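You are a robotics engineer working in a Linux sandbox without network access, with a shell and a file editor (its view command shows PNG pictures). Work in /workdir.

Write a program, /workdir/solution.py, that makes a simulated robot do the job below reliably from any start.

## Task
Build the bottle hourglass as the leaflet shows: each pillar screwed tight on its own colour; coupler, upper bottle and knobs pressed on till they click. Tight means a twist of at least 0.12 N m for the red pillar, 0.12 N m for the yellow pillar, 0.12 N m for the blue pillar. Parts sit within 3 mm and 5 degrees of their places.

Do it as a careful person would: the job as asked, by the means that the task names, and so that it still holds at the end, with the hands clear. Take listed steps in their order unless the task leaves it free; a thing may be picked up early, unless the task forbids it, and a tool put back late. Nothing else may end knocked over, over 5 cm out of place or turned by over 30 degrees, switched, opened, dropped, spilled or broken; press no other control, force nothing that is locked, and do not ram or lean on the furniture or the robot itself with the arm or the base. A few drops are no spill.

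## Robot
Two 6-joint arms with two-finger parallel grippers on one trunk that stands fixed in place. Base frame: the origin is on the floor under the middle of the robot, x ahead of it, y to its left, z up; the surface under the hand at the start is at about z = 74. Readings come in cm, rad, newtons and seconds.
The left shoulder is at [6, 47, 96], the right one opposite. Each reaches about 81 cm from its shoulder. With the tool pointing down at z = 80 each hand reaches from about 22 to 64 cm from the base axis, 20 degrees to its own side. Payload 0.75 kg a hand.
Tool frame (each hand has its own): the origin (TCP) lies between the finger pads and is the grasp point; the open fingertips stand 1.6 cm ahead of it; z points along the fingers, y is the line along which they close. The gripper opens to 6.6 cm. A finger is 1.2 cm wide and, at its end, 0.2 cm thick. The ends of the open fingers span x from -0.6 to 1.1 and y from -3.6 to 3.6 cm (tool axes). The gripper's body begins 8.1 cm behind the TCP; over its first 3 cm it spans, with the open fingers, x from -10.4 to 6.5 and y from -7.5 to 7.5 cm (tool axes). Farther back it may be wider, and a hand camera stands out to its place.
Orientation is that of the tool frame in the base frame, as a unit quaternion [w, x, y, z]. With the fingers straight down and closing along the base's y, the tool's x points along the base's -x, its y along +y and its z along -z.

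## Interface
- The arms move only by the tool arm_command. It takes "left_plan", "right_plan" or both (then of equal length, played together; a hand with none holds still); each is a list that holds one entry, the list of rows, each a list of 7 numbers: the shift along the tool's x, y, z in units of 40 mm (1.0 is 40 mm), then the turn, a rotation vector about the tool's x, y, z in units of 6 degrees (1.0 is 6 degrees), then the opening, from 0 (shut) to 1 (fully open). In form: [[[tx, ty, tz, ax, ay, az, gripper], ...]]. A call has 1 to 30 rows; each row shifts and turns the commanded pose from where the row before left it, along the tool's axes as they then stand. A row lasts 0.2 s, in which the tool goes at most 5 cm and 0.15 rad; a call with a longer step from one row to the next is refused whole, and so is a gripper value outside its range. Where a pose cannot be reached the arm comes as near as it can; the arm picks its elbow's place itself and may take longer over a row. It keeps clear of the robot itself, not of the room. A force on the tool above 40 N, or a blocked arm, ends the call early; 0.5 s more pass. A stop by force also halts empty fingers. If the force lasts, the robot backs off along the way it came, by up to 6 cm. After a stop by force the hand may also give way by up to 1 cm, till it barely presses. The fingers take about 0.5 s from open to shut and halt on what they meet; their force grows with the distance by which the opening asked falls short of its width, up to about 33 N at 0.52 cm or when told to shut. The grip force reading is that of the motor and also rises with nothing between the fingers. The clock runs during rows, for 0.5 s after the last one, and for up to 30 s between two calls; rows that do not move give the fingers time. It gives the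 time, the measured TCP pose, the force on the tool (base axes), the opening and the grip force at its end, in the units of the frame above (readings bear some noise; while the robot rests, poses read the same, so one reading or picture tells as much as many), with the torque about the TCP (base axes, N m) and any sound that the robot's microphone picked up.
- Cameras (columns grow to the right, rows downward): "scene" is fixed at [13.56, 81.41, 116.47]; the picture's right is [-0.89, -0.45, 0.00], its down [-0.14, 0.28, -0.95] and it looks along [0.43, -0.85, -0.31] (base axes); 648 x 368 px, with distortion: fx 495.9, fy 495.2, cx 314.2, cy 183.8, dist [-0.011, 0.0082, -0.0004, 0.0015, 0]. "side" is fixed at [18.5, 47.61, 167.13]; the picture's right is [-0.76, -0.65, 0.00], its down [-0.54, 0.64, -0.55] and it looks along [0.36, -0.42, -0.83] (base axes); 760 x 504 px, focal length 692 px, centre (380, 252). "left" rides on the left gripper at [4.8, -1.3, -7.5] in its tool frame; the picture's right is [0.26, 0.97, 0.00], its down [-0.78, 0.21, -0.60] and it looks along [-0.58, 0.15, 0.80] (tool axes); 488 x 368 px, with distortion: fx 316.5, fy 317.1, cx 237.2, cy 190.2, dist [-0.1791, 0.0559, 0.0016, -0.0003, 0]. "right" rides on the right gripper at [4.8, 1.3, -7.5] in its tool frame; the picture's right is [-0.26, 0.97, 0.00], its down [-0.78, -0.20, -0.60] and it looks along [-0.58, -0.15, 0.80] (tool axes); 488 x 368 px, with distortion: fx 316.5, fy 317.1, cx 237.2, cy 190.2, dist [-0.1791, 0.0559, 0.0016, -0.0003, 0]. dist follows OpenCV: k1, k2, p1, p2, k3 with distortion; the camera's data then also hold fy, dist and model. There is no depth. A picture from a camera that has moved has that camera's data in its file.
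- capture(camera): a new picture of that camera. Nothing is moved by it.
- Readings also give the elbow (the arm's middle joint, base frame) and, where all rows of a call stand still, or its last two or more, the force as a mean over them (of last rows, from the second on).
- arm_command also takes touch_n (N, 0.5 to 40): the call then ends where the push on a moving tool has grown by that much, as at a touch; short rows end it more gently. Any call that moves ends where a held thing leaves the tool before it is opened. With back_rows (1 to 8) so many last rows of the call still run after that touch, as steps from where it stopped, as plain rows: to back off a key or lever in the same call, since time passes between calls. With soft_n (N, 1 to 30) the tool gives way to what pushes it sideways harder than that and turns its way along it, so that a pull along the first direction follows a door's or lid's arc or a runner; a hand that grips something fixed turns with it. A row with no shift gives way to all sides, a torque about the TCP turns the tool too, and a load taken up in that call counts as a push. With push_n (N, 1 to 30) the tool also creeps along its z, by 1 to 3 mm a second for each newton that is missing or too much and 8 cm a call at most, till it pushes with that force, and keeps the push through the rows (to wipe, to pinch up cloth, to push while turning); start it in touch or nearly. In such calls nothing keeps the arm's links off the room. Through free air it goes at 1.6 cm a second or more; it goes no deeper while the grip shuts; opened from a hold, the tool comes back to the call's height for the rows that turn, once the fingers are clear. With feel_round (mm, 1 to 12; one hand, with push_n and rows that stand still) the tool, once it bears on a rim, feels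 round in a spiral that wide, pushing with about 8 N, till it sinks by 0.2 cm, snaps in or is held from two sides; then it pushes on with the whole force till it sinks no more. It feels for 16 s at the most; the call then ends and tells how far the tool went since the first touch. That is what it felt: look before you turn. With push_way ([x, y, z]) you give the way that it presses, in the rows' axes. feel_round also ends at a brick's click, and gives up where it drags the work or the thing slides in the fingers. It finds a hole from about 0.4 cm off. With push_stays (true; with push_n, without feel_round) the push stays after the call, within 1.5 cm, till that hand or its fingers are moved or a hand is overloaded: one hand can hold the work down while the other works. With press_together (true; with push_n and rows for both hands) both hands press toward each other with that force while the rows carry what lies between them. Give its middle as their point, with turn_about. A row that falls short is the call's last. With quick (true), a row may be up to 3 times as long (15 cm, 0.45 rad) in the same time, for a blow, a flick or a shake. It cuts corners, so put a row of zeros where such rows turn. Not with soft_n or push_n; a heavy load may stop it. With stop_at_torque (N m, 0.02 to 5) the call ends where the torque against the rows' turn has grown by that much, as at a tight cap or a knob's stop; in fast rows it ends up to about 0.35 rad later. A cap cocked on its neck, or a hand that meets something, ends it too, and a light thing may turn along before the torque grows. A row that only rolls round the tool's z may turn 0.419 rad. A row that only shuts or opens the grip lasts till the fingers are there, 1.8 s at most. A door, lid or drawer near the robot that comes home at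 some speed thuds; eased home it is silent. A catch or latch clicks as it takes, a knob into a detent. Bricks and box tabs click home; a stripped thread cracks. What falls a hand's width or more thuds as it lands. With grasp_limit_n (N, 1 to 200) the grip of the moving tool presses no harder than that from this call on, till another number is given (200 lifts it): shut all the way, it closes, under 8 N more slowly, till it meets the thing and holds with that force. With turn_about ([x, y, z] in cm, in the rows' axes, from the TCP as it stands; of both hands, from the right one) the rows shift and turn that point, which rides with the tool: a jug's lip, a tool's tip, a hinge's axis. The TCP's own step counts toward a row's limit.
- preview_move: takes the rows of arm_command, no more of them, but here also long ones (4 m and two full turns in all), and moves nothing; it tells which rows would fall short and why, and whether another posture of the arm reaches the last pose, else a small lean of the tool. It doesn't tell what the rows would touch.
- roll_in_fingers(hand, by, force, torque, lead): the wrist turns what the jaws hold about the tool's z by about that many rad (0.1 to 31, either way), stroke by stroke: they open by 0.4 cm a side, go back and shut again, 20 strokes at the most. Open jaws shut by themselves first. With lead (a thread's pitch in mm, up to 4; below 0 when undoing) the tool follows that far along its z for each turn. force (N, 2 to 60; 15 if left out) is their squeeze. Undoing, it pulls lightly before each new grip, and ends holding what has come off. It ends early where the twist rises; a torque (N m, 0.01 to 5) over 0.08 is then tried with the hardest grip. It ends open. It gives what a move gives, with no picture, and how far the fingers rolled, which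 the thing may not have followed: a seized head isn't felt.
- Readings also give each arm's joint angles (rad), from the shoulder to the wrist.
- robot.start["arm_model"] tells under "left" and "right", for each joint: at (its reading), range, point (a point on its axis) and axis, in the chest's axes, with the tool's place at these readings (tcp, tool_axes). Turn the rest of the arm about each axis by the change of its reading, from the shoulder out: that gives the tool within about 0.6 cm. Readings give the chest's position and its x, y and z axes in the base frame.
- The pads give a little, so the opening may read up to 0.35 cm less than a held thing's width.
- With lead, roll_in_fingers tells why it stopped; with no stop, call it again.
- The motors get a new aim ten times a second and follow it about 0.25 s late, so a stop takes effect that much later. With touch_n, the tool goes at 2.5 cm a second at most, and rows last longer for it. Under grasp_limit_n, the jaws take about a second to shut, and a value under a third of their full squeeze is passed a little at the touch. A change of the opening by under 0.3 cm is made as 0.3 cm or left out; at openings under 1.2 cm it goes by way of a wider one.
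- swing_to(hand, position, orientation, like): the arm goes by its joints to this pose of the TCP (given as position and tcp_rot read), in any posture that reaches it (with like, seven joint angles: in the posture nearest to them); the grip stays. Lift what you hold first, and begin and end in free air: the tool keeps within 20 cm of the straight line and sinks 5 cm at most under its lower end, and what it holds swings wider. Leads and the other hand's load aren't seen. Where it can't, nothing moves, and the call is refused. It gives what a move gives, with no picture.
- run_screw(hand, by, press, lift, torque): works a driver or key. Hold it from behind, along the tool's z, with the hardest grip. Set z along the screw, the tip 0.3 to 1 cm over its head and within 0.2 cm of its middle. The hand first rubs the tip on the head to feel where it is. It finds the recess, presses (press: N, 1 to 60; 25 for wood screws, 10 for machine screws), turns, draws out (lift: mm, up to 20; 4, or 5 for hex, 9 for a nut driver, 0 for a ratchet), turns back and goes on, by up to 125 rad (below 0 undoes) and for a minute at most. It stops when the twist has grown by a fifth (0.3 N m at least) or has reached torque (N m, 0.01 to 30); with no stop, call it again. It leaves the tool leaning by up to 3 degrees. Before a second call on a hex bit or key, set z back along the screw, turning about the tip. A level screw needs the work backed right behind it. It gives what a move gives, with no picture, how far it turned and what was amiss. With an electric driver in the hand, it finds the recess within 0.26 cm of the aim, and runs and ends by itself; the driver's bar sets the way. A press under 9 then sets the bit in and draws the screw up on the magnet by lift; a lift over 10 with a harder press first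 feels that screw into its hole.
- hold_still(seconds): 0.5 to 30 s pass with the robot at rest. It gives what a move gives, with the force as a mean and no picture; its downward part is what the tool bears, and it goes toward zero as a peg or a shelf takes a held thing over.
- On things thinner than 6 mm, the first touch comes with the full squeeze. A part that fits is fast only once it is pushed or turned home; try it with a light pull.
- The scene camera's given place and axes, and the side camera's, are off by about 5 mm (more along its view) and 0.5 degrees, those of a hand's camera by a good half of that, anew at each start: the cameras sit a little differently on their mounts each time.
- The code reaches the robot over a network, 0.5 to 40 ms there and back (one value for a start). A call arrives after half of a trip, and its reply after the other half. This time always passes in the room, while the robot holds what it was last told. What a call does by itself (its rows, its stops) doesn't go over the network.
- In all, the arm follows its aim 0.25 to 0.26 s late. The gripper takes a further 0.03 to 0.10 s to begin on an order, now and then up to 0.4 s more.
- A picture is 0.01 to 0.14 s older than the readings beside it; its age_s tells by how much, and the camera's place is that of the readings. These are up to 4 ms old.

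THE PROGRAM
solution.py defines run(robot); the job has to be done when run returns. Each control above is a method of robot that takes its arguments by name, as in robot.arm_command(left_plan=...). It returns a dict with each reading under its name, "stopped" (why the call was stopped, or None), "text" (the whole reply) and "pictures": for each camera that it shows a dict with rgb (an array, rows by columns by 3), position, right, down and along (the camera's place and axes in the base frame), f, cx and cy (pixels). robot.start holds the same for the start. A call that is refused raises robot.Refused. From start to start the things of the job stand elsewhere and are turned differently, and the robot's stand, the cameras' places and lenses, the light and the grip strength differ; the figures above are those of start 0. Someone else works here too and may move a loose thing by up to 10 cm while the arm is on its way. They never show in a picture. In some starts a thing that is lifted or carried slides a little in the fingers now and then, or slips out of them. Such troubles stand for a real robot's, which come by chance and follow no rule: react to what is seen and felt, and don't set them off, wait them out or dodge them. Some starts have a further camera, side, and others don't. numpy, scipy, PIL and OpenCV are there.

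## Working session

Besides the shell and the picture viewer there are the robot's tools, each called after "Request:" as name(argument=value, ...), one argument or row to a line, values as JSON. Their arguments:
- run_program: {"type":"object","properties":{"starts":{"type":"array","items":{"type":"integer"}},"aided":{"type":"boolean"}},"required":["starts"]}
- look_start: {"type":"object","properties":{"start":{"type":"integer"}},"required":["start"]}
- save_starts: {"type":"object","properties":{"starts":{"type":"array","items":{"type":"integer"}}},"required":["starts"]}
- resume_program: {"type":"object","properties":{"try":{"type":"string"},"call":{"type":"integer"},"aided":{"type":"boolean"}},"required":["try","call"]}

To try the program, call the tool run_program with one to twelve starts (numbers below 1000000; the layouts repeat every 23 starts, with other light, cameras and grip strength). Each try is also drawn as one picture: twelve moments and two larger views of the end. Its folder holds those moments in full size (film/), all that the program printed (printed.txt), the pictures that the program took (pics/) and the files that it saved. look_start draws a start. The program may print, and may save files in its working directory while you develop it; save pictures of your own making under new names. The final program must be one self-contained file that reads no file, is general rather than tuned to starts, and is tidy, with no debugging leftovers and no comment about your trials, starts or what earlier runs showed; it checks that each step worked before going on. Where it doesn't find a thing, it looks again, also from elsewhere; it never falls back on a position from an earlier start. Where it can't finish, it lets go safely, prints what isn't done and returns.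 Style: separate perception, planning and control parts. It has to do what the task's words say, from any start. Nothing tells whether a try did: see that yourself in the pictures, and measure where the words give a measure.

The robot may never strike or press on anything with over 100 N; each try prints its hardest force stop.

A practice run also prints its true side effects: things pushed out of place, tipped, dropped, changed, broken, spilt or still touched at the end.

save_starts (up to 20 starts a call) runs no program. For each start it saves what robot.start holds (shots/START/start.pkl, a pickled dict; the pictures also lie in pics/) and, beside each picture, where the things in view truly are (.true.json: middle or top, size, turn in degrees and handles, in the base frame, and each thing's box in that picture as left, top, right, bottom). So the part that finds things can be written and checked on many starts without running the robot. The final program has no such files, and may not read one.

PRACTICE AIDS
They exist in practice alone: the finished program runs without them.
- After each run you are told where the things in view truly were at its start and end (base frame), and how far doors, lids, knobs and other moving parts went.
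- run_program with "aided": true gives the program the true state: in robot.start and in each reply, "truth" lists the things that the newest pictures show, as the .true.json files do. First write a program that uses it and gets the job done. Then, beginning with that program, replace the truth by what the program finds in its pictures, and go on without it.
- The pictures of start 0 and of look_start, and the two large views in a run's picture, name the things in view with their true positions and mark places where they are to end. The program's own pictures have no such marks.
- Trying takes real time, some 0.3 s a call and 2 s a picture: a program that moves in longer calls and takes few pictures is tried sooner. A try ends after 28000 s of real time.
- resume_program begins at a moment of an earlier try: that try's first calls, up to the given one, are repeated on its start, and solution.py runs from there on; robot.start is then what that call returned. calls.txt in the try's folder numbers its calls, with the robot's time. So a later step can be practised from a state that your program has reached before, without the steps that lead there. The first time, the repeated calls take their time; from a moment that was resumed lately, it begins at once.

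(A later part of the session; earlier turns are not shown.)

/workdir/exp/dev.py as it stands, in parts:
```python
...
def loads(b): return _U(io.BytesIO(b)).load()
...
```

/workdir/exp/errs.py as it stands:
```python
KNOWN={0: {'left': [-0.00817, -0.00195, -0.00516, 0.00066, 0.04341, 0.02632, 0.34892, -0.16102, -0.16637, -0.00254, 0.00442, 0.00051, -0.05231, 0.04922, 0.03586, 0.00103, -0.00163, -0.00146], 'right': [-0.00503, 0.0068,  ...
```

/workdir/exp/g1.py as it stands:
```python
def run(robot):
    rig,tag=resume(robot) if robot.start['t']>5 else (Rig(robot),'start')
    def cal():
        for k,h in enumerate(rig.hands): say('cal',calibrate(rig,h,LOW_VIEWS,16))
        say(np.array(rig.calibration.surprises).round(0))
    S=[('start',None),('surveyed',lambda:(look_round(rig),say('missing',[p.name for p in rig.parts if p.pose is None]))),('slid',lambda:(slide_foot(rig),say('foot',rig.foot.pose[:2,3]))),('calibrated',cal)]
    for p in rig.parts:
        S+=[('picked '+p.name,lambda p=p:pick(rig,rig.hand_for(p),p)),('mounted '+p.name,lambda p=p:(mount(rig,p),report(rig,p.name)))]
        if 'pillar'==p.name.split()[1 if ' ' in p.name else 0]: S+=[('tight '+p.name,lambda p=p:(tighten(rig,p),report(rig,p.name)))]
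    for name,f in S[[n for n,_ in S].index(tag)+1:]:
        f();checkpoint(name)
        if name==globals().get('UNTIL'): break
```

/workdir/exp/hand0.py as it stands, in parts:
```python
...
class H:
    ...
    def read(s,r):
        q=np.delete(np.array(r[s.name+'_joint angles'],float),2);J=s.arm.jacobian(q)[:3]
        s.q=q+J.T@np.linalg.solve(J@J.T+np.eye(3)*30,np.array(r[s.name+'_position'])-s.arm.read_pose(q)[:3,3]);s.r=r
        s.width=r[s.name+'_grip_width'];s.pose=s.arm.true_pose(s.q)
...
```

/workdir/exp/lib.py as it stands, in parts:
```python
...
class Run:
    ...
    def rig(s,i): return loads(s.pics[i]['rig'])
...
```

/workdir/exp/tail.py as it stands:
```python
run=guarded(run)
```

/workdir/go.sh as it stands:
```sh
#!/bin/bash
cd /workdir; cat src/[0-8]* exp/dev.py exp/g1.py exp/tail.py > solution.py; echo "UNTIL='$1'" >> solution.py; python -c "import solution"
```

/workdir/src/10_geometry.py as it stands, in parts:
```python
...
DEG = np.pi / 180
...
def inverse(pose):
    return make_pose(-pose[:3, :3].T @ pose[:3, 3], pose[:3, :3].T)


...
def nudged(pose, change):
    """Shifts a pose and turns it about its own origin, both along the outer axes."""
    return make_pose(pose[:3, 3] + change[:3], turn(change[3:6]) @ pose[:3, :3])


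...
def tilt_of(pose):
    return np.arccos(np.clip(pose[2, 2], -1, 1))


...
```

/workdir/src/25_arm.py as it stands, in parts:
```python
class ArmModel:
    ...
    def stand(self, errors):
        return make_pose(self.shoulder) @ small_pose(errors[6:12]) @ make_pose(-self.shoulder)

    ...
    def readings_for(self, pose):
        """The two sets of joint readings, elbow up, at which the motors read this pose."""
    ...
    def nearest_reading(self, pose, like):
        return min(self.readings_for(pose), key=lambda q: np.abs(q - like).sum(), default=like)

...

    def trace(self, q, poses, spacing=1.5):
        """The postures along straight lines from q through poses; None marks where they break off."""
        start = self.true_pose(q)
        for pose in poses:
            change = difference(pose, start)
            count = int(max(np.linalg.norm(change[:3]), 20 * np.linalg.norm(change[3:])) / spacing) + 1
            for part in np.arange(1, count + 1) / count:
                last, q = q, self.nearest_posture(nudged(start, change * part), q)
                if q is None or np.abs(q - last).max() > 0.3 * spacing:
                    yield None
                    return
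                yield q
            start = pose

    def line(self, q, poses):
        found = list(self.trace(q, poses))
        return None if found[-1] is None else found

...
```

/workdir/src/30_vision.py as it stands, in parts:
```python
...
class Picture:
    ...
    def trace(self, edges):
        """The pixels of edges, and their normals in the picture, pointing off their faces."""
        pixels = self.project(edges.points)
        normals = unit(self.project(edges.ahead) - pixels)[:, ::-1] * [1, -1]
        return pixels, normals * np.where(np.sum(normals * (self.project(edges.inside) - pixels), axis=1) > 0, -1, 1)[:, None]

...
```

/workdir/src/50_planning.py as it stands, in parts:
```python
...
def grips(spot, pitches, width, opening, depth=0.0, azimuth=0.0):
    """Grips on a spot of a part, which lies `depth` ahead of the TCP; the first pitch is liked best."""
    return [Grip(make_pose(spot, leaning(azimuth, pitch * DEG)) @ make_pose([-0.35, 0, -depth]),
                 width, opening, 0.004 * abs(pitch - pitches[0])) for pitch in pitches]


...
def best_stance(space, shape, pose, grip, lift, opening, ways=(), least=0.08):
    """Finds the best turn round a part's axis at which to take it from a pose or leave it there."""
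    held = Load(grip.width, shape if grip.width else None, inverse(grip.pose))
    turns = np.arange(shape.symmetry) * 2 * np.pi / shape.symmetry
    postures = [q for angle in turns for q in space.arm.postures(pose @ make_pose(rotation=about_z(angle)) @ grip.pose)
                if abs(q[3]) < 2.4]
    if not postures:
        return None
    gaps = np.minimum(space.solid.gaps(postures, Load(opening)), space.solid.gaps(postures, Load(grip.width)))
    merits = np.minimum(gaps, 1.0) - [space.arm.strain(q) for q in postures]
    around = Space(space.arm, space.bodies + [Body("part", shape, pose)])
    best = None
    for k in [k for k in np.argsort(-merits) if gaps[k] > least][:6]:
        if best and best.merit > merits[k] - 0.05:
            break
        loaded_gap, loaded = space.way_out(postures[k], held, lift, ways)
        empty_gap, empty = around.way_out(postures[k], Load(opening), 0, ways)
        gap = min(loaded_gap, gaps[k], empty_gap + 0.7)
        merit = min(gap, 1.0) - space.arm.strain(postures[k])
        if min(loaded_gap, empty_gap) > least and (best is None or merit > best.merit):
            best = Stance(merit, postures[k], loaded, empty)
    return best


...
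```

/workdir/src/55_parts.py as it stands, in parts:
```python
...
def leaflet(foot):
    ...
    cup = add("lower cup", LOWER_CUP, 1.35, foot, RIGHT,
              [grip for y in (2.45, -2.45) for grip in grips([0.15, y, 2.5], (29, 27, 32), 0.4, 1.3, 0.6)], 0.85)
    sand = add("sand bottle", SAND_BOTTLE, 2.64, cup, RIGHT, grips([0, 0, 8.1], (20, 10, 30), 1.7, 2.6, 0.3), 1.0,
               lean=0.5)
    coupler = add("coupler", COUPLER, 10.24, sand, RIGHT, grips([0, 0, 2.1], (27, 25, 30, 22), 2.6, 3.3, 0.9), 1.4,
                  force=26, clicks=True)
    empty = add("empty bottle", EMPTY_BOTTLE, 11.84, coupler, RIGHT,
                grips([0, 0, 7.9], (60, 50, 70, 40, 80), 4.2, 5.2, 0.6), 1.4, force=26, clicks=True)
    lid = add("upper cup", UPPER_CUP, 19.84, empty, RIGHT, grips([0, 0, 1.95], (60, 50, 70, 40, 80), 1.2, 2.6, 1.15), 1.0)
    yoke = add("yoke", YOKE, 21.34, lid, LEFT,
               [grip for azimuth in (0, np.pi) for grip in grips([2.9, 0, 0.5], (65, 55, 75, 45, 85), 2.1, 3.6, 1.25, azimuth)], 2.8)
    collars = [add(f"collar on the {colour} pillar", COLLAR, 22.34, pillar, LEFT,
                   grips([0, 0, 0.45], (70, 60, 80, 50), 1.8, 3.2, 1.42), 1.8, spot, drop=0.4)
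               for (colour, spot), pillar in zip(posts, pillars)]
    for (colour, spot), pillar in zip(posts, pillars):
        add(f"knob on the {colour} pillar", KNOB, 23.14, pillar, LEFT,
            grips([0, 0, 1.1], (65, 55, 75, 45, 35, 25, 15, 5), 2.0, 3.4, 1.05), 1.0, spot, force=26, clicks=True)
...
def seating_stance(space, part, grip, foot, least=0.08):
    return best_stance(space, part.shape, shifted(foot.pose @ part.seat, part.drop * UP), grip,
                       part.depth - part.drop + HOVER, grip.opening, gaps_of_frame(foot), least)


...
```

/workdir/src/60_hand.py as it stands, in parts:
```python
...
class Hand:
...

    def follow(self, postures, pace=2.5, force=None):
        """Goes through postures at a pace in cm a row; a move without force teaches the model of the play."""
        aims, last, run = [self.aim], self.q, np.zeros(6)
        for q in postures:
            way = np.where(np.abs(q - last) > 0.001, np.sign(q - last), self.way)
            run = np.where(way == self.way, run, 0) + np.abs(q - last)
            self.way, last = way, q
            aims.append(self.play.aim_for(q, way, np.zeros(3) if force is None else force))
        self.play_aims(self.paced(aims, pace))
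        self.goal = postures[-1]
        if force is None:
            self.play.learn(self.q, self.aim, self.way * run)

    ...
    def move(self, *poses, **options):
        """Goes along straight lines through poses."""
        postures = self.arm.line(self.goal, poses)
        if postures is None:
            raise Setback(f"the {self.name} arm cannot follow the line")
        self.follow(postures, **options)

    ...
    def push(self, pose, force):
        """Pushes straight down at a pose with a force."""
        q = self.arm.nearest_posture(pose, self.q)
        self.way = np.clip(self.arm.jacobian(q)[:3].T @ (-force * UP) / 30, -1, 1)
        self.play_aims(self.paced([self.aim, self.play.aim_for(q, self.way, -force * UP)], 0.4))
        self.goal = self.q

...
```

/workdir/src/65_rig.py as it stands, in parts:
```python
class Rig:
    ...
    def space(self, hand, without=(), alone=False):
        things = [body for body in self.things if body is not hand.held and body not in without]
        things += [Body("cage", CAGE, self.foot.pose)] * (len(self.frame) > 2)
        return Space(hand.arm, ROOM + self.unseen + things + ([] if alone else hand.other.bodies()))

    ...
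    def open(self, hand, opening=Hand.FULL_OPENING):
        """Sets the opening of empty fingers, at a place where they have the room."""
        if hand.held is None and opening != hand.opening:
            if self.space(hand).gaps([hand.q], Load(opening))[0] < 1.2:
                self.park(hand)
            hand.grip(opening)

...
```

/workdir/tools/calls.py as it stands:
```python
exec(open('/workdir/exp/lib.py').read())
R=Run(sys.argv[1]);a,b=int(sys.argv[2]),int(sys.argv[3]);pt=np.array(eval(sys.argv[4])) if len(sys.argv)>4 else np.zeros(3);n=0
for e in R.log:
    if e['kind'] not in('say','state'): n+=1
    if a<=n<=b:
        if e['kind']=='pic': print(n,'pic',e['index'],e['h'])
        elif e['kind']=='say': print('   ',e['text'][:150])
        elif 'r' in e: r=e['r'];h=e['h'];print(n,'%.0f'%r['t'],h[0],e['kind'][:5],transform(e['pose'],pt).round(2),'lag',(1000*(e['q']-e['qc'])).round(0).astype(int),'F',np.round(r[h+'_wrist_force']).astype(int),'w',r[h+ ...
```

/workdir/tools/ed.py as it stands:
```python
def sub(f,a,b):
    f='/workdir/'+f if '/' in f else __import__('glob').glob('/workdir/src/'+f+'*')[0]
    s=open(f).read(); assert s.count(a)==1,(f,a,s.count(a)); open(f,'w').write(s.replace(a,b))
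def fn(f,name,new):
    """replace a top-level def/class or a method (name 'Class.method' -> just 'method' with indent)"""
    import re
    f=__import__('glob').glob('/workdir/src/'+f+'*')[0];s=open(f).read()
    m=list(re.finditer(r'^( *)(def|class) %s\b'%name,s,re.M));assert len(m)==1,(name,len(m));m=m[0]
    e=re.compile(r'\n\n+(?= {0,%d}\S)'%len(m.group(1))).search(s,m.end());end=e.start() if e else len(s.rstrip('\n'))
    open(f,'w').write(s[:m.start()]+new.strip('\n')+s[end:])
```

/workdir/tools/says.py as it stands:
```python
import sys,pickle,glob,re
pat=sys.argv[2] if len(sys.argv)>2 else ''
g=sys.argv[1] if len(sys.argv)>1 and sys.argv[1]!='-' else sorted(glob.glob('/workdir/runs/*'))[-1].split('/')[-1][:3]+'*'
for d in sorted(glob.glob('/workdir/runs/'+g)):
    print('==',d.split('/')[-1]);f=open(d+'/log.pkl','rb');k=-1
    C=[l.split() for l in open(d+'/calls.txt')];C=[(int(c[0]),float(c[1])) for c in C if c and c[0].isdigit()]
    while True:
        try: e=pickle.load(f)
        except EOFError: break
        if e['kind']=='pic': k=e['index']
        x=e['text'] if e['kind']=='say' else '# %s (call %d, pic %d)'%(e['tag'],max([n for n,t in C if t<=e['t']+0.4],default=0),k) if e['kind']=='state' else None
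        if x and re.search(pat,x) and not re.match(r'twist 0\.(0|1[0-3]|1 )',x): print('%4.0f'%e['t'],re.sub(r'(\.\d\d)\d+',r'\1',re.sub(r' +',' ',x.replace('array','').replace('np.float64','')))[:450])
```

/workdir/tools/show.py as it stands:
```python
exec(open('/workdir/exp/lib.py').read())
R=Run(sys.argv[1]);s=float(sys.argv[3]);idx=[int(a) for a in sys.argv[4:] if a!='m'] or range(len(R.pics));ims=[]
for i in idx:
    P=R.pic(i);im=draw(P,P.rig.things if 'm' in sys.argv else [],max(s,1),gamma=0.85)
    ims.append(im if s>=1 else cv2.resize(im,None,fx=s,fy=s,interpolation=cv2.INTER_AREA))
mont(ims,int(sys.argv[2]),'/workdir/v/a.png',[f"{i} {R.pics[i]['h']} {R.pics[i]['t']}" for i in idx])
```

Request:
resume_program(
  try="050_start0",
  call=648,
  aided=true,
)

```text
start 0: the program ran to its end; ended at 831 s after 4 calls; force stops 0; side effects: hourglass cup1 is still touched; picture: runs/052_start0/film.png
truly, at the start (base frame, cm): hourglass foot middle [48.5, -2.0, 75.1], turned -175.0 degrees; brass collar middle [55.7, 34.2, 75.0], turned -33.0 degrees; brass collar middle [52.1, 29.6, 75.0], turned 156.0 degrees; brass collar middle [59.3, 28.3, 75.0], turned 40.0 degrees; three-armed yoke middle [51.6, 18.5, 76.0], turned 90.0 degrees; cork cup middle [56.2, -39.0, 75.7], turned 158.0 degrees; cork cup middle [44.2, -34.7, 75.7], turned -88.0 degrees; sand-filled mini bottle middle [58.0, -21.0, 79.1], turned -74.0 degrees; red pillar middle [65.0, 24.0, 86.0], turned -90.0 degrees; ball knob middle [60.5, 20.6, 75.7], turned -84.0 degrees; yellow pillar middle [65.0, 16.0, 86.0], turned -90.0 degrees; ball knob middle [39.0, 24.1, 75.1], turned 58.0 degrees; blue pillar middle [65.0, 32.0, 86.0], turned -90.0 degrees; ball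 knob middle [64.8, 38.4, 75.1], turned -118.0 degrees; neck coupler middle [64.7, -35.6, 76.1], turned -172.0 degrees; empty mini bottle middle [60.6, -29.7, 79.1], turned -83.0 degrees
truly, at the end (base frame, cm): hourglass foot middle [32.2, 5.2, 75.1], turned -173.0 degrees; brass collar middle [55.7, 34.2, 75.0], turned -33.0 degrees; brass collar middle [52.1, 29.6, 75.0], turned 156.0 degrees; brass collar middle [59.3, 28.3, 75.0], turned 40.0 degrees; three-armed yoke middle [51.6, 18.5, 76.0], turned 90.0 degrees; cork cup middle [32.1, 5.1, 76.4], turned -121.0 degrees; cork cup middle [25.3, 0.1, 96.5], turned 146.0 degrees; sand-filled mini bottle middle [32.1, 5.1, 81.1], turned -67.0 degrees; red pillar middle [32.8, -0.4, 86.8], turned -121.0 degrees; ball knob middle [60.5, 20.6, 75.7], turned -84.0 degrees; yellow pillar middle [36.7, 8.5, 86.8], turned -104.0 degrees; ball knob middle [39.0, 24.1, 75.1], turned 58.0 degrees; blue pillar middle [27.0, 7.4, 86.8], turned -144.0 degrees; ball knob middle [64.8, 38.4, 75.1], turned -118.0 degrees; neck coupler middle [32.1, 5.1, 85.7], turned -99.0 degrees; empty mini bottle middle [32.1, 5.1, 90.4], turned -14.0 degrees
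resumed /workdir/runs/050_start0 picked upper cup 0.0119
```

```bash
cd /workdir; python tools/says.py
```

```text
== 052_start0
 831 bring [-0.12 0.21 0.1 -0.03 -0.03 0. ]
 831 EXC in mount / stance = bring(rig, hand, part) / File "solution.py", line 1983, in bring / hand.move(*[pose for pose in hand.way_out[::-1] if pose[2, 3] > over], pace=0.8) / ~~~~~~~~~^^^^^^^^^^^^^^^^^^^^^^^^^^^^^^^^^^^^^^^^^^^^^^^^^^^^^^^^^^^^^^^^^^^^^^^ / File "solution.py", line 1574, in move / raise Setback(f"the {self.name} arm cannot follow the line") / <run_path>.Setback: the right arm cannot follow the line / 
 831 cpu 1.67
 831 # end (call 652, pic 0)
```

```bash
cd /workdir; cat > exp/k3.py <<'E'
exec(open('/workdir/exp/lib.py').read())
R=Run('050_start0');rig=R.rig(27);h=rig.right;p=rig.parts[7]
sp=rig.space(h,[p],alone=True)
for g in grips([0, 0, 1.95], (30,40,50,60,70,80), 1.2, 2.6, 1.15)+grips([0, 0, 1.98], (30,40,50,60,70,80), 1.2, 2.6, 1.35):
    s=best_stance(sp,p.shape,p.pose,g,2.0,g.opening);t=seating_stance(sp,p,g,rig.foot)
    print(*[('%5.2f'%s.merit,s.q.round(2)) if s else '--' for s in (s,t)])
E
python exp/k3.py
```

```text
-- --
-- --
-- --
-- --
-- --
(' 0.82', array([ 0.31,  0.6 ,  1.71, -0.01,  1.05, -2.98])) (' 0.22', array([ 1.11,  0.8 ,  0.64, -0.06,  1.57,  0.08]))
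-- --
(' 0.78', array([ 0.37,  0.47,  2.48,  0.09, -0.64, -0.02])) (' 0.45', array([ 1.23,  0.36,  1.62, -0.88,  0.52,  1.08]))
(' 0.76', array([ 0.03,  0.73,  1.64,  0.6 ,  1.27, -2.42])) (' 0.57', array([ 1.09,  0.38,  1.5 ,  0.04,  0.6 , -0.13]))
(' 0.84', array([ 0.12,  0.7 ,  1.6 ,  0.39,  1.26, -2.45])) (' 0.63', array([ 1.1 ,  0.47,  1.29, -0.  ,  0.9 , -0.08]))
(' 0.96', array([ 0.27,  0.7 ,  1.54,  0.06,  1.29, -2.9 ])) (' 0.69', array([ 1.1 ,  0.59,  1.03, -0.02,  1.21, -0.06]))
(' 1.00', array([ 0.31,  0.59,  1.71, -0.01,  1.06, -2.98])) (' 0.39', array([ 1.12,  0.8 ,  0.62, -0.09,  1.58,  0.22]))
```

```bash
cd /workdir; python - <<'E'
exec(open('/workdir/tools/ed.py').read())
fn('25','postures','''
    def postures(self, pose, spare=1.0):
        """The joint readings at which the true hand has this pose; `spare` scales the margin to their limits."""
        found = [q - self.errors[:6] for q in self.readings_for(inverse(self.stand(self.errors)) @ pose)]
        return [q for q in found if q[2] - self.crank > self.ELBOW_STRAIGHT * spare
                and np.all(q > self.limits[0] + 0.06 * spare) and np.all(q < self.limits[1] - 0.06 * spare)]
''')
fn('25','nearest_posture','''
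    def nearest_posture(self, pose, like, spare=1.0):
        return min(self.postures(pose, spare), key=lambda q: np.abs(q - like).sum(), default=None)
''')
sub('25','def trace(self, q, poses, spacing=1.5):','def trace(self, q, poses, spacing=1.5, spare=1.0):')
sub('25','self.nearest_posture(nudged(start, change * part), q)','self.nearest_posture(nudged(start, change * part), q, spare)')
sub('25','''    def line(self, q, poses):
        found = list(self.trace(q, poses))''','''    def line(self, q, poses, spare=1.0):
        found = list(self.trace(q, poses, 1.5, spare))''')
sub('60','self.arm.line(self.goal, poses)','self.arm.line(self.goal, poses, 0.3)')
sub('60','q = self.arm.nearest_posture(pose, self.q)','q = self.arm.nearest_reading(inverse(self.arm.stand(self.arm.errors)) @ pose, self.q) - self.arm.errors[:6]')
sub('50','if min(loaded_gap, empty_gap) > least and','if min(loaded_gap, empty_gap + 0.15) > least and')
sub('55','(60, 50, 70, 40, 80), 1.2, 2.6, 1.15)','(60, 50, 70, 40, 80), 1.2, 2.6, 1.25)')
E
./go.sh ''
```

```text
(no output)
```

Request:
resume_program(
  try="050_start0",
  call=631,
  aided=true,
)

```text
start 0: the program ran to its end; ended at 880 s after 54 calls; force stops 0; side effects: hourglass cup1 is still touched; picture: runs/053_start0/film.png
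truly, at the start (base frame, cm): hourglass foot middle [48.5, -2.0, 75.1], turned -175.0 degrees; brass collar middle [55.7, 34.2, 75.0], turned -33.0 degrees; brass collar middle [52.1, 29.6, 75.0], turned 156.0 degrees; brass collar middle [59.3, 28.3, 75.0], turned 40.0 degrees; three-armed yoke middle [51.6, 18.5, 76.0], turned 90.0 degrees; cork cup middle [56.2, -39.0, 75.7], turned 158.0 degrees; cork cup middle [44.2, -34.7, 75.7], turned -88.0 degrees; sand-filled mini bottle middle [58.0, -21.0, 79.1], turned -74.0 degrees; red pillar middle [65.0, 24.0, 86.0], turned -90.0 degrees; ball knob middle [60.5, 20.6, 75.7], turned -84.0 degrees; yellow pillar middle [65.0, 16.0, 86.0], turned -90.0 degrees; ball knob middle [39.0, 24.1, 75.1], turned 58.0 degrees; blue pillar middle [65.0, 32.0, 86.0], turned -90.0 degrees; ball knob middle [64.8, 38.4, 75.1], turned -118.0 degrees; neck coupler middle [64.7, -35.6, 76.1], turned -172.0 degrees; empty mini bottle middle [60.6, -29.7, 79.1], turned -83.0 degrees
truly, at the end (base frame, cm): hourglass foot middle [32.1, 5.2, 75.1], turned -173.0 degrees; brass collar middle [55.7, 34.2, 75.0], turned -33.0 degrees; brass collar middle [52.1, 29.6, 75.0], turned 156.0 degrees; brass collar middle [59.3, 28.3, 75.0], turned 40.0 degrees; three-armed yoke middle [51.6, 18.5, 76.0], turned 90.0 degrees; cork cup middle [32.1, 5.2, 76.5], turned -124.0 degrees; cork cup middle [31.9, 4.6, 95.9], turned 148.0 degrees; sand-filled mini bottle middle [32.0, 5.3, 81.1], turned -84.0 degrees; red pillar middle [32.8, -0.4, 86.8], turned -121.0 degrees; ball knob middle [60.5, 20.6, 75.7], turned -84.0 degrees; yellow pillar middle [36.6, 8.5, 86.8], turned -104.0 degrees; ball knob middle [39.0, 24.1, 75.1], turned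 58.0 degrees; blue pillar middle [27.0, 7.4, 86.8], turned -144.0 degrees; ball knob middle [64.8, 38.4, 75.1], turned -118.0 degrees; neck coupler middle [31.9, 5.3, 85.7], turned -116.0 degrees; empty mini bottle middle [31.9, 4.0, 90.8], turned -30.0 degrees
resumed /workdir/runs/050_start0 mounted empty bottle 0.0047
```

```bash
cd /workdir; python tools/says.py
```

```text
== 053_start0
 823 # picked upper cup (call 647, pic 3)
 827 bring [-0.03 -0.12 -0.04 0.01 -0.02 0.01]
 846 enter [0. 0. 0.] [0. 0. 0.] [0.19 0.2 0.62]
 849 enter [0. 0. 0.] [0.17 0.17 0. ] [ 0.59 -0.09 0.41]
 852 enter [0. 0. 0.] [0.66 0.09 0. ] [ 0.32 -0.26 0.35]
 854 enter [0. 0. 0.] [ 0.93 -0.13 0. ] [ 0.23 -0.03 0.4 ]
 857 enter [0.08 0. 0. ] [ 1.13 -0.16 0. ] [ 0.16 -0.07 0.37]
 859 stir [-0.1 -0.11 0.37] [-2.6 -9.9 4.7]
 862 enter [0.04 0.07 0. ] [ 1.16 -0.19 0. ] [-0.1 0.11 0.41]
 864 stir [-0.2 -0.02 0.35] [-2.3 -9.4 5.6]
 866 enter [-0.04 0.07 0. ] [ 1.08 -0.16 0. ] [0.08 0.06 0.3 ]
 868 stir [-0.18 -0.11 0.24] [ -2.5 -11.5 3.4]
 871 enter [-0.08 0. 0. ] [ 1.14 -0.17 0. ] [-0.24 -0.03 0.29]
 873 stir [-0.5 -0.04 0.26] [ -2.5 -10.1 3.5]
 875 enter [-0.04 -0.07 0. ] [ 1.03 -0.19 0. ] [-0.07 -0.02 0.23]
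 877 stir [-0.35 -0.13 0.22] [-2.9 -9.9 4.4]
 880 enter [ 0.04 -0.07 0. ] [ 1.02 -0.17 0. ] [-0.25 0.12 0.3 ]
 880 EXC ,lambda p=p:(mount(rig,p),report(rig,p.name)))] / ~~~~~^^^^^^^ / File "solution.py", line 2059, in mount / enter(rig, hand, part) / ~~~~~^^^^^^^^^^^^^^^^^ / File "solution.py", line 2014, in enter / raise Setback(f"the {part.name} does not go onto its seat") / <run_path>.Setback: the upper cup does not go onto its seat / 
 880 cpu 7.72
 880 # end (call 685, pic 7)
```

```bash
cd /workdir; python tools/show.py 053_start0 4 1 4 5 6 7 m;python tools/calls.py 053_start0 16 34 | cut -c1-130; python - <<'E'
exec(open('/workdir/exp/lib.py').read())
R=Run('053_start0')
for e in R.pics: print(e['index'],[(t['name'][:5],t['centre'],t['tilt']) for t in e['truth'] if t['centre'][2]>84 and 'pillar' not in t['name']])
E
```

```text
16 823 r rows [ 46.25 -34.1   82.22] lag [ 6 33 13  0 -1 -5] F [-1  0 -4] w 1.22 
17 826 r swing [ 32.     5.33 107.18] lag [0 0 0 0 0 0] F [ -4 -10  -4] w 1.26 
18 827 r swing [ 32.11   5.31 102.39] lag [0 0 0 0 0 0] F [ 7 16  4] w 1.26 
19 pic 4 right
    bring [-0.03 -0.12 -0.04  0.01 -0.02  0.01]
20 829 r rows [32.11  5.15 98.95] lag [-5 32  2  1  3  5] F [ 6 11  2] w 1.26 
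21 831 l swing [27.49 19.05 89.77] lag [0 0 0 0 0 0] F [ 5 -4 -2] w 6.59 
22 834 l swing [ 18.05  10.7  105.03] lag [0 0 0 0 0 0] F [ 1 -1 -4] w 6.59 
23 835 l swing [ 19.98   5.37 100.41] lag [0 0 0 0 0 0] F [0 7 0] w 6.59 
24 pic 5 left
25 837 l swing [ 18.55  10.83 113.25] lag [0 0 0 0 0 0] F [ 0  0 -3] w 6.59 
26 840 l swing [ 29.92  19.28 123.58] lag [0 0 0 0 0 0] F [ 0 -1 -3] w 6.59 
27 841 l swing [34.05 15.73 99.72] lag [0 0 0 0 0 0] F [0 1 4] w 6.59 
28 pic 6 left
29 pic 7 right
30 845 r rows [32.07  5.09 98.71] lag [-5 33 -6  7 10 -9] F [ 6 12  3] w 1.26 
31 846 r rows [32.38  5.09 98.48] lag [ 3 -5 -7 -1  1 -3] F [-2 -3 10] w 1.26 
    enter [0. 0. 0.] [0. 0. 0.] [0.19 0.2  0.62]
32 848 r rows [32.12  4.77 98.4 ] lag [ -7   8  21   0  -1 -10] F [ -4 -12  -2] w 1.26 
33 849 r rows [32.74  4.82 98.27] lag [ -2   1 -12 -13  -1   5] F [ 2  2 12] w 1.26 
    enter [0. 0. 0.] [0.17 0.17 0.  ] [ 0.59 -0.09  0.41]
34 850 r rows [31.86  4.77 98.35] lag [-12   8  26  -2  -8  -3] F [-1 -8 -1] w 1.26 
0 [('neck ', [32.1, 5.2, 85.7], 1), ('empty', [32.3, 4.1, 90.9], 18)]
1 [('neck ', [32.1, 5.2, 85.7], 1), ('empty', [32.3, 4.1, 90.9], 18)]
2 [('neck ', [32.1, 5.2, 85.7], 1), ('empty', [32.3, 4.1, 90.9], 18)]
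3 [('neck ', [32.1, 5.2, 85.7], 1), ('empty', [32.3, 4.1, 90.9], 18)]
4 [('cork ', [32.1, 5.1, 100.3], 180), ('neck ', [32.1, 5.2, 85.7], 1), ('empty', [32.3, 4.1, 90.9], 18)]
5 [('cork ', [32.1, 4.9, 96.8], 178), ('neck ', [32.1, 5.2, 85.7], 1), ('empty', [32.3, 4.1, 90.9], 18)]
6 [('cork ', [32.0, 4.9, 96.9], 178), ('neck ', [32.1, 5.2, 85.7], 1), ('empty', [32.3, 4.1, 90.9], 18)]
7 [('cork ', [32.0, 4.9, 96.9], 178), ('neck ', [32.1, 5.2, 85.7], 1), ('empty', [32.3, 4.1, 90.9], 18)]
```

View /workdir/v/a.png

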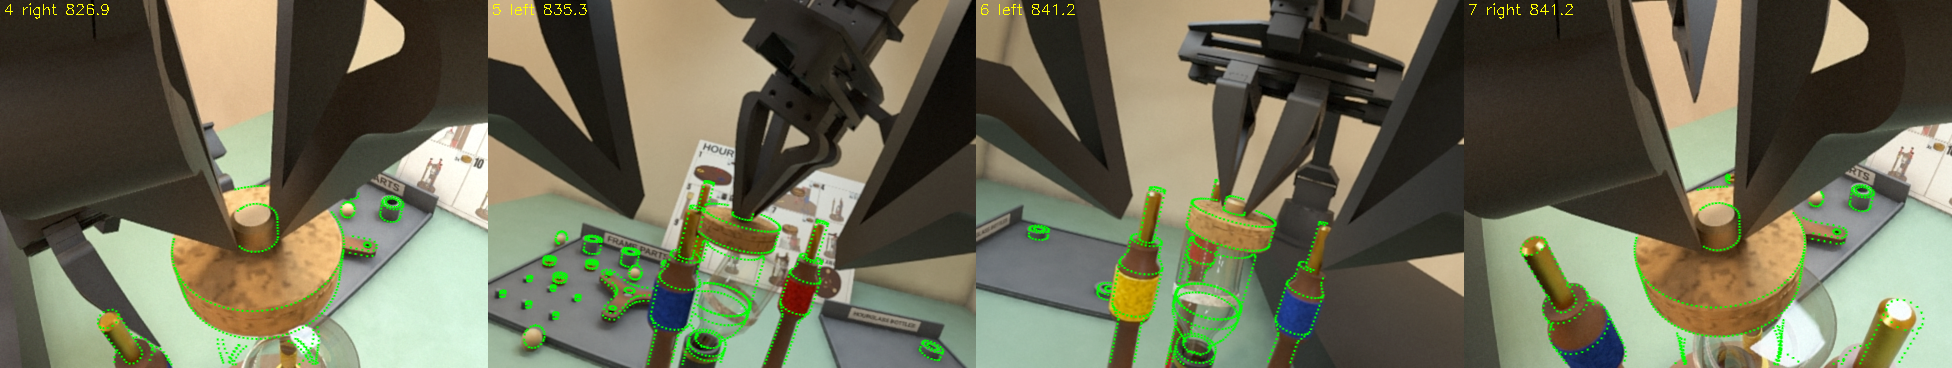

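Request:
resume_program(
  try="050_start0",
  call=648,
  aided=true,
)

```text
start 0: the program ran to its end; ended at 1233 s after 310 calls; force stops 0; side effects: none; picture: runs/054_start0/film.png
truly, at the start (base frame, cm): hourglass foot middle [48.5, -2.0, 75.1], turned -175.0 degrees; brass collar middle [55.7, 34.2, 75.0], turned -33.0 degrees; brass collar middle [52.1, 29.6, 75.0], turned 156.0 degrees; brass collar middle [59.3, 28.3, 75.0], turned 40.0 degrees; three-armed yoke middle [51.6, 18.5, 76.0], turned 90.0 degrees; cork cup middle [56.2, -39.0, 75.7], turned 158.0 degrees; cork cup middle [44.2, -34.7, 75.7], turned -88.0 degrees; sand-filled mini bottle middle [58.0, -21.0, 79.1], turned -74.0 degrees; red pillar middle [65.0, 24.0, 86.0], turned -90.0 degrees; ball knob middle [60.5, 20.6, 75.7], turned -84.0 degrees; yellow pillar middle [65.0, 16.0, 86.0], turned -90.0 degrees; ball knob middle [39.0, 24.1, 75.1], turned 58.0 degrees; blue pillar middle [65.0, 32.0, 86.0], turned -90.0 degrees; ball knob middle [64.8, 38.4, 75.1], turned -118.0 degrees; neck coupler middle [64.7, -35.6, 76.1], turned -172.0 degrees; empty mini bottle middle [60.6, -29.7, 79.1], turned -83.0 degrees
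truly, at the end (base frame, cm): hourglass foot middle [32.0, 5.2, 75.1], turned -175.0 degrees; brass collar middle [36.6, 8.4, 96.7], turned 143.0 degrees; brass collar middle [27.0, 7.6, 96.7], turned 99.0 degrees; brass collar middle [32.5, -0.3, 96.7], turned -8.0 degrees; three-armed yoke middle [32.1, 3.9, 95.8], turned -175.0 degrees; cork cup middle [32.0, 5.2, 76.4], turned -122.0 degrees; cork cup middle [32.0, 5.2, 95.1], turned 145.0 degrees; sand-filled mini bottle middle [32.0, 5.2, 81.1], turned -69.0 degrees; red pillar middle [32.5, -0.4, 86.8], turned -123.0 degrees; ball knob middle [32.5, -0.4, 98.3], turned 178.0 degrees; yellow pillar middle [36.6, 8.4, 86.8], turned -106.0 degrees; ball knob middle [36.6, 8.4, 98.3], turned 172.0 degrees; blue pillar middle [27.0, 7.6, 86.8], turned -146.0 degrees; ball knob middle [27.0, 7.6, 98.3], turned -83.0 degrees; neck coupler middle [32.0, 5.2, 85.7], turned -101.0 degrees; empty mini bottle middle [32.0, 5.2, 90.4], turned -15.0 degrees
resumed /workdir/runs/050_start0 picked upper cup 0.0119
```

```bash
cd /workdir; python tools/says.py
```

```text
== 054_start0
 831 bring [-0. 0.23 0.09 -0. 0.01 0.01]
 845 enter [0. 0. 0.] [0. 0. 0.] [-0.06 -0.04 -0.62]
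 848 press 2.0 [-0.07 0.02 -0.02] [-3.5 -9.9 -1.7] 1.22 
 848 true_up [0.12 0.13 0. ] [-0.01 -0.01 0. ]
 852 true_up [0.07 0.07 0. ] [-0. 0. -0.]
 857 true_up [0.07 0.09 0. ] [ 0. -0. 0.]
 865 seated upper cup 0.73 [ 0.02 -0.04 0.02 -0.01 0. 0. ]
 865 TRUTH upper cup (([32.2, 5.2, 75.1]), 0, -173.0) [('cork cup', [-0.1, -0.1, 1.3], 0), ('cork cup', [0.0, -0.1, 19.9], 180)]
 865 # mounted upper cup (call 679, pic 11)
 884 # picked yoke (call 693, pic 15)
 890 bring [-0.15 0.27 -0.17 0. 0. -0. ]
 905 enter [0. 0. 0.] [0. 0. 0.] [-0.01 0.08 -0.4 ]
 908 press 2.0 [-0.02 0.04 0.01] [-0.6 7.2 1.4] 2.12 
 911 seated yoke 0.81 [-0.02 0.02 -0.03 0.01 0. 0. ]
 911 TRUTH yoke (([32.1, 5.2, 75.1]), 0, -173.0) [('three-ar', [0.2, -1.4, 20.7], 0)]
 911 # mounted yoke (call 713, pic 21)
 929 # picked collar on the red pillar (call 727, pic 25)
 933 bring [ 0.14 -0.12 -0.16 -0.03 -0.01 -0.01]
 946 enter [0. 0. 0.] [0. 0. 0.] [ 0.03 -0.02 -0.53]
 948 press 2.0 [-0.01 0.02 -0.35] [-0.7 0.5 -0.2] 1.87 
 951 seated collar on the red pillar 0.62 [ 0.04 -0.01 -0.04 -0.01 0.02 0. ]
 951 TRUTH collar on the red pillar (([32.1, 5.2, 75.1]), 0, -173.0) [('brass co', [0.7, -5.6, 21.6], 0)]
 951 # mounted collar on the red pillar (call 746, pic 31)
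 972 # picked collar on the yellow pillar (call 762, pic 35)
 975 bring [-0.11 0.08 -0.01 -0.07 -0.05 -0. ]
 989 enter [0. 0. 0.] [0. 0. 0.] [ 0.09 -0.04 -0.18]
 990 stir [-0.07 -0.01 -0.59] [-2.8 2.3 0.5]
 992 press 2.0 [-0.05 0.02 -0.03] [-1.9 -0.2 -4.4] 1.84 
 995 seated collar on the yellow pillar 0.55 [ 0.04 -0. -0.09 0.02 0.01 -0. ]
 995 TRUTH collar on the yellow pillar (([32.2, 5.2, 75.1]), 0, -173.0) [('brass co', [4.5, 3.3, 21.6], 0), ('brass co', [0.6, -5.6, 21.6], 0)]
 995 # mounted collar on the yellow pillar (call 781, pic 41)
1014 # picked collar on the blue pillar (call 796, pic 45)
1017 bring [ 0.09 -0.01 -0.27 -0.05 0. -0. ]
1031 enter [0. 0. 0.] [0. 0. 0.] [-0.02 -0.11 -0.21]
1032 stir [ 0.01 0.1 -0.23] [ 0. 2.2 -1.8]
1035 enter [0. 0. 0.] [-0.01 -0.05 0. ] [ 0.04 0.08 -0.63]
1036 press 2.0 [-0.01 0.1 -0.2 ] [ 4.1 -7.2 0.2] 1.84 
1039 seated collar on the blue pillar 0.58 [-0.02 0.04 0. 0.02 0.03 -0. ]
1039 TRUTH collar on the blue pillar (([32.2, 5.2, 75.1]), 0, -173.0) [('brass co', [4.5, 3.3, 21.6], 0), ('brass co', [-5.2, 2.2, 21.6], 0), ('brass co', [0.6, -5.6, 21.6], 0)]
1039 # mounted collar on the blue pillar (call 817, pic 51)
1061 # picked knob on the red pillar (call 833, pic 55)
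1065 bring [-0.15 0.12 -0.1 -0.01 -0.1 0.02]
1068 bring [ 0.02 -0.21 -0.07 -0. 0.08 -0.01]
1084 enter [0. 0. 0.] [0. 0. 0.] [ 0.09 0.02 -0.09]
1086 stir [ 0.01 0.18 -0.81] [-2.9 5.3 -1. ]
1088 press 2 [0.08 0.09 0.13] [ 4.4 -5.9 11. ] 2.05 
1089 press 5 [0.04 0.09 0.17] [-5.3 8.6 2. ] 2.05 
1090 press 8 [0.04 0.09 0.11] [-1.5 1.8 9.1] 2.05 
1091 press 11 [0.04 0.09 0.1 ] [-3.5 5. 10.3] 2.05 
1092 press 14 [ 0.07 0.08 -0.02] [-0.3 0.7 15.1] 2.05 snap
1096 seated knob on the red pillar 0.85 [ 0.03 0.02 0.03 0.02 -0.01 0. ]
1096 TRUTH knob on the red pillar (([32.2, 5.2, 75.1]), 0, -173.0) [('ball kno', [0.6, -5.6, 23.2], 0)]
1096 # mounted knob on the red pillar (call 859, pic 62)
1120 # picked knob on the yellow pillar (call 876, pic 66)
1124 bring [-0.17 0.03 -0.08 -0.02 -0.16 -0.26]
1127 bring [-0. 0.07 -0.04 -0.02 0.01 -0.24]
1129 bring [ 0.02 -0.02 -0. 0.01 -0.01 -0.2 ]
1162 enter [0. 0. 0.] [0. 0. 0.] [ 0.07 0.04 -0.22]
1164 stir [-0.08 0.28 -0.81] [-3.6 2.9 1. ]
1165 press 2 [0.09 0.17 0.15] [ 5.5 -6.7 3.5] 1.94 
1167 press 5 [0.09 0.14 0.11] [-0.3 0.9 0.6] 1.94 
1168 press 8 [0.07 0.12 0.08] [-0.9 1.8 9.5] 1.94 
1169 press 11 [0.06 0.13 0.05] [-0.6 0.8 11.2] 1.94 
1170 press 14 [ 0.07 0.16 -0.03] [ 0.6 1. 13.6] 1.94 snap
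1174 seated knob on the yellow pillar 0.72 [-0.01 0.08 0.11 -0. 0.01 0. ]
1174 TRUTH knob on the yellow pillar (([32.2, 5.2, 75.1]), 0, -174.0) [('ball kno', [0.6, -5.5, 23.2], 0), ('ball kno', [4.5, 3.3, 23.2], 0)]
1174 # mounted knob on the yellow pillar (call 916, pic 80)
1195 # picked knob on the blue pillar (call 932, pic 84)
1199 bring [ 0.07 0.06 -0.14 -0.07 -0.05 -0. ]
1216 enter [0. 0. 0.] [0. 0. 0.] [ 0.08 -0.22 -0.12]
1219 enter [0. 0. 0.] [ 0.07 -0.18 0. ] [-0.09 0.11 -0.4 ]
1221 press 2 [-0.1 0.06 0.26] [ 2.8 -4.1 2.2] 1.98 
1222 press 5 [-0.09 0.05 0.24] [-1.3 0.9 5.3] 1.98 
1224 press 8 [-0.1 0.06 0.14] [-2.8 4.2 10.3] 1.98 
1224 press 11 [-0.08 0.09 0.07] [-2.4 2.9 12.6] 1.98 
1225 press 14 [-0.11 0.09 -0.09] [-3. 5.6 14.1] 2.02 snap
1229 seated knob on the blue pillar 0.71 [-0.16 0.12 0.23 0. 0.02 -0. ]
1229 TRUTH knob on the blue pillar (([32. , 5.2, 75.1]), 0, -175.0) [('ball kno', [0.5, -5.6, 23.2], 0), ('ball kno', [4.6, 3.2, 23.2], 0), ('ball kno', [-5.0, 2.4, 23.2], 0)]
1229 # mounted knob on the blue pillar (call 957, pic 90)
1229 cpu 107.31
1229 # end (call 957, pic 90)
```

View /workdir/runs/054_start0/film.png

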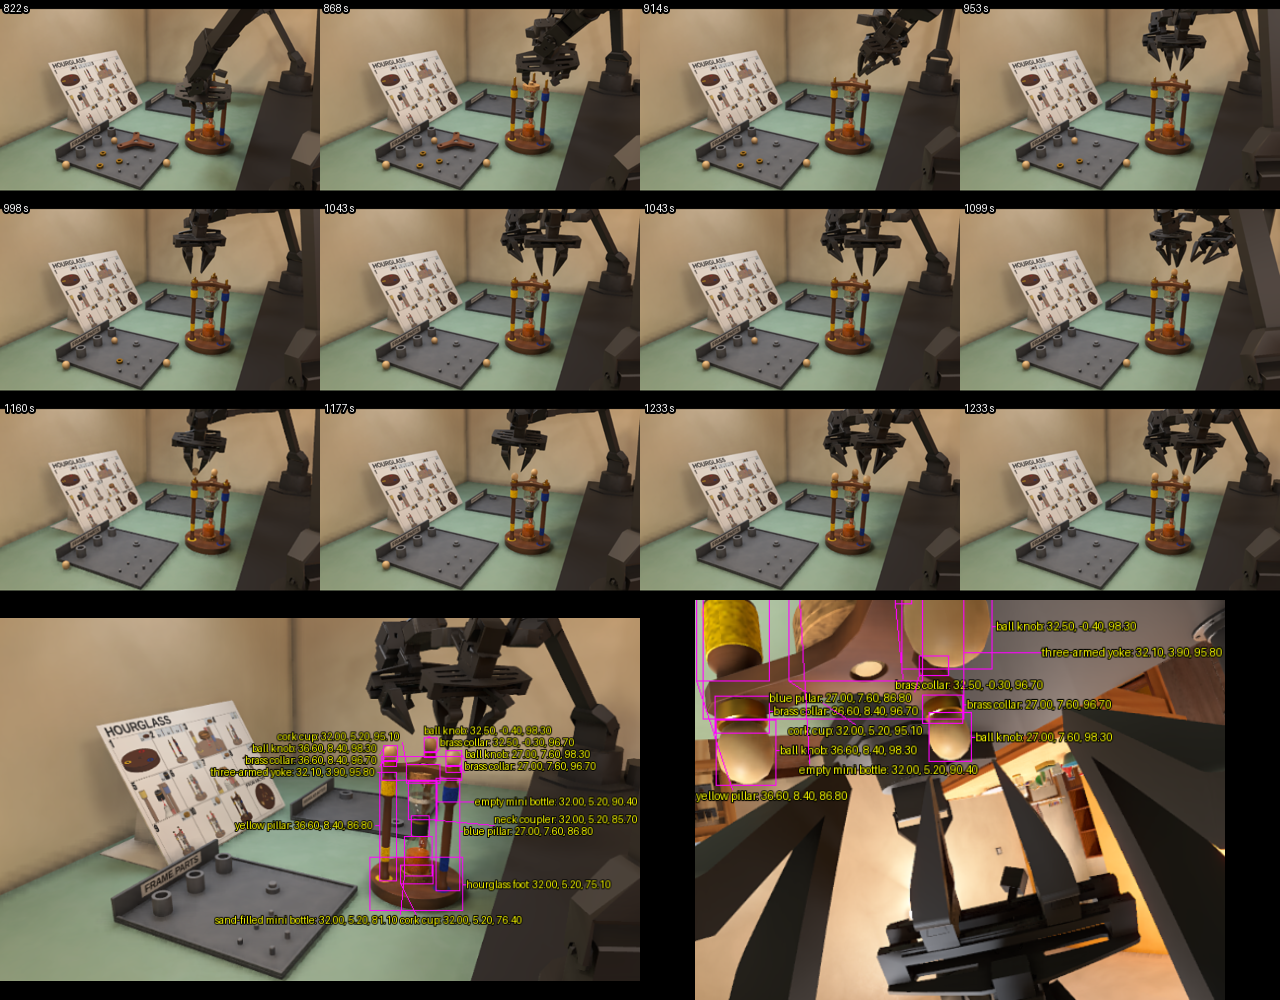

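```bash
cd /workdir; cp -r src /workdir/exp/src_054; python tools/show.py 054_start0 4 1 66 67 68 69 70 71 72 73 74 75 76 77 m; python - <<'E'
exec(open('/workdir/exp/lib.py').read())
R=Run('054_start0')
for e in R.pics[64:80]:
    rig=loads(e['rig']);k=rig.parts[13]
    print(e['index'],e['h'],[(t['centre'],t['tilt'],t['yaw']) for t in e['truth'] if 'knob' in t['name'] and np.linalg.norm(t['centre']-k.middle)<3],k.middle,round(tilt_of(k.pose)/DEG))
E
```

```text
64 left [([39.0, 24.1, 75.1], 0, 58.0)] [38.9  24.7  75.16] 0
65 left [([39.0, 24.1, 75.1], 0, 58.0)] [38.74 24.95 75.34] 0
66 left [([39.0, 24.1, 75.1], 0, 58.0)] [39.04 24.79 75.28] 0
67 left [([36.7, 8.7, 102.1], 9, -162.0)] [ 36.43   9.55 102.56] 1
68 left [([36.4, 8.9, 101.7], 1, 176.0)] [ 36.05   9.76 102.12] 0
69 left [([36.2, 8.9, 101.6], 1, -176.0)] [ 35.94   9.63 102.01] 0
70 right [([36.8, 8.1, 99.4], 0, 173.0)] [36.54  8.9  99.76] 0
71 right [([36.7, 8.1, 99.3], 0, 173.0)] [36.49  8.94 99.66] 0
72 left [([36.7, 8.1, 99.3], 0, 173.0)] [36.49  8.94 99.66] 0
73 right [([36.6, 8.5, 99.9], 4, 173.0)] [ 36.51   8.99 100.01] 1
74 right [([36.5, 8.5, 99.9], 4, 173.0)] [ 36.51   9.03 100.03] 1
75 left [([36.5, 8.5, 99.9], 4, 173.0)] [ 36.51   9.03 100.03] 1
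76 right [([36.7, 8.4, 99.9], 7, 173.0)] [ 36.67   8.94 100.02] 2
77 right [([36.7, 8.4, 99.9], 7, 173.0)] [ 36.67   8.97 100.01] 2
78 left [([36.7, 8.4, 99.9], 7, 173.0)] [ 36.67   8.97 100.01] 2
79 right [([36.7, 8.5, 98.3], 0, 173.0)] [36.6   9.   98.34] 0
```

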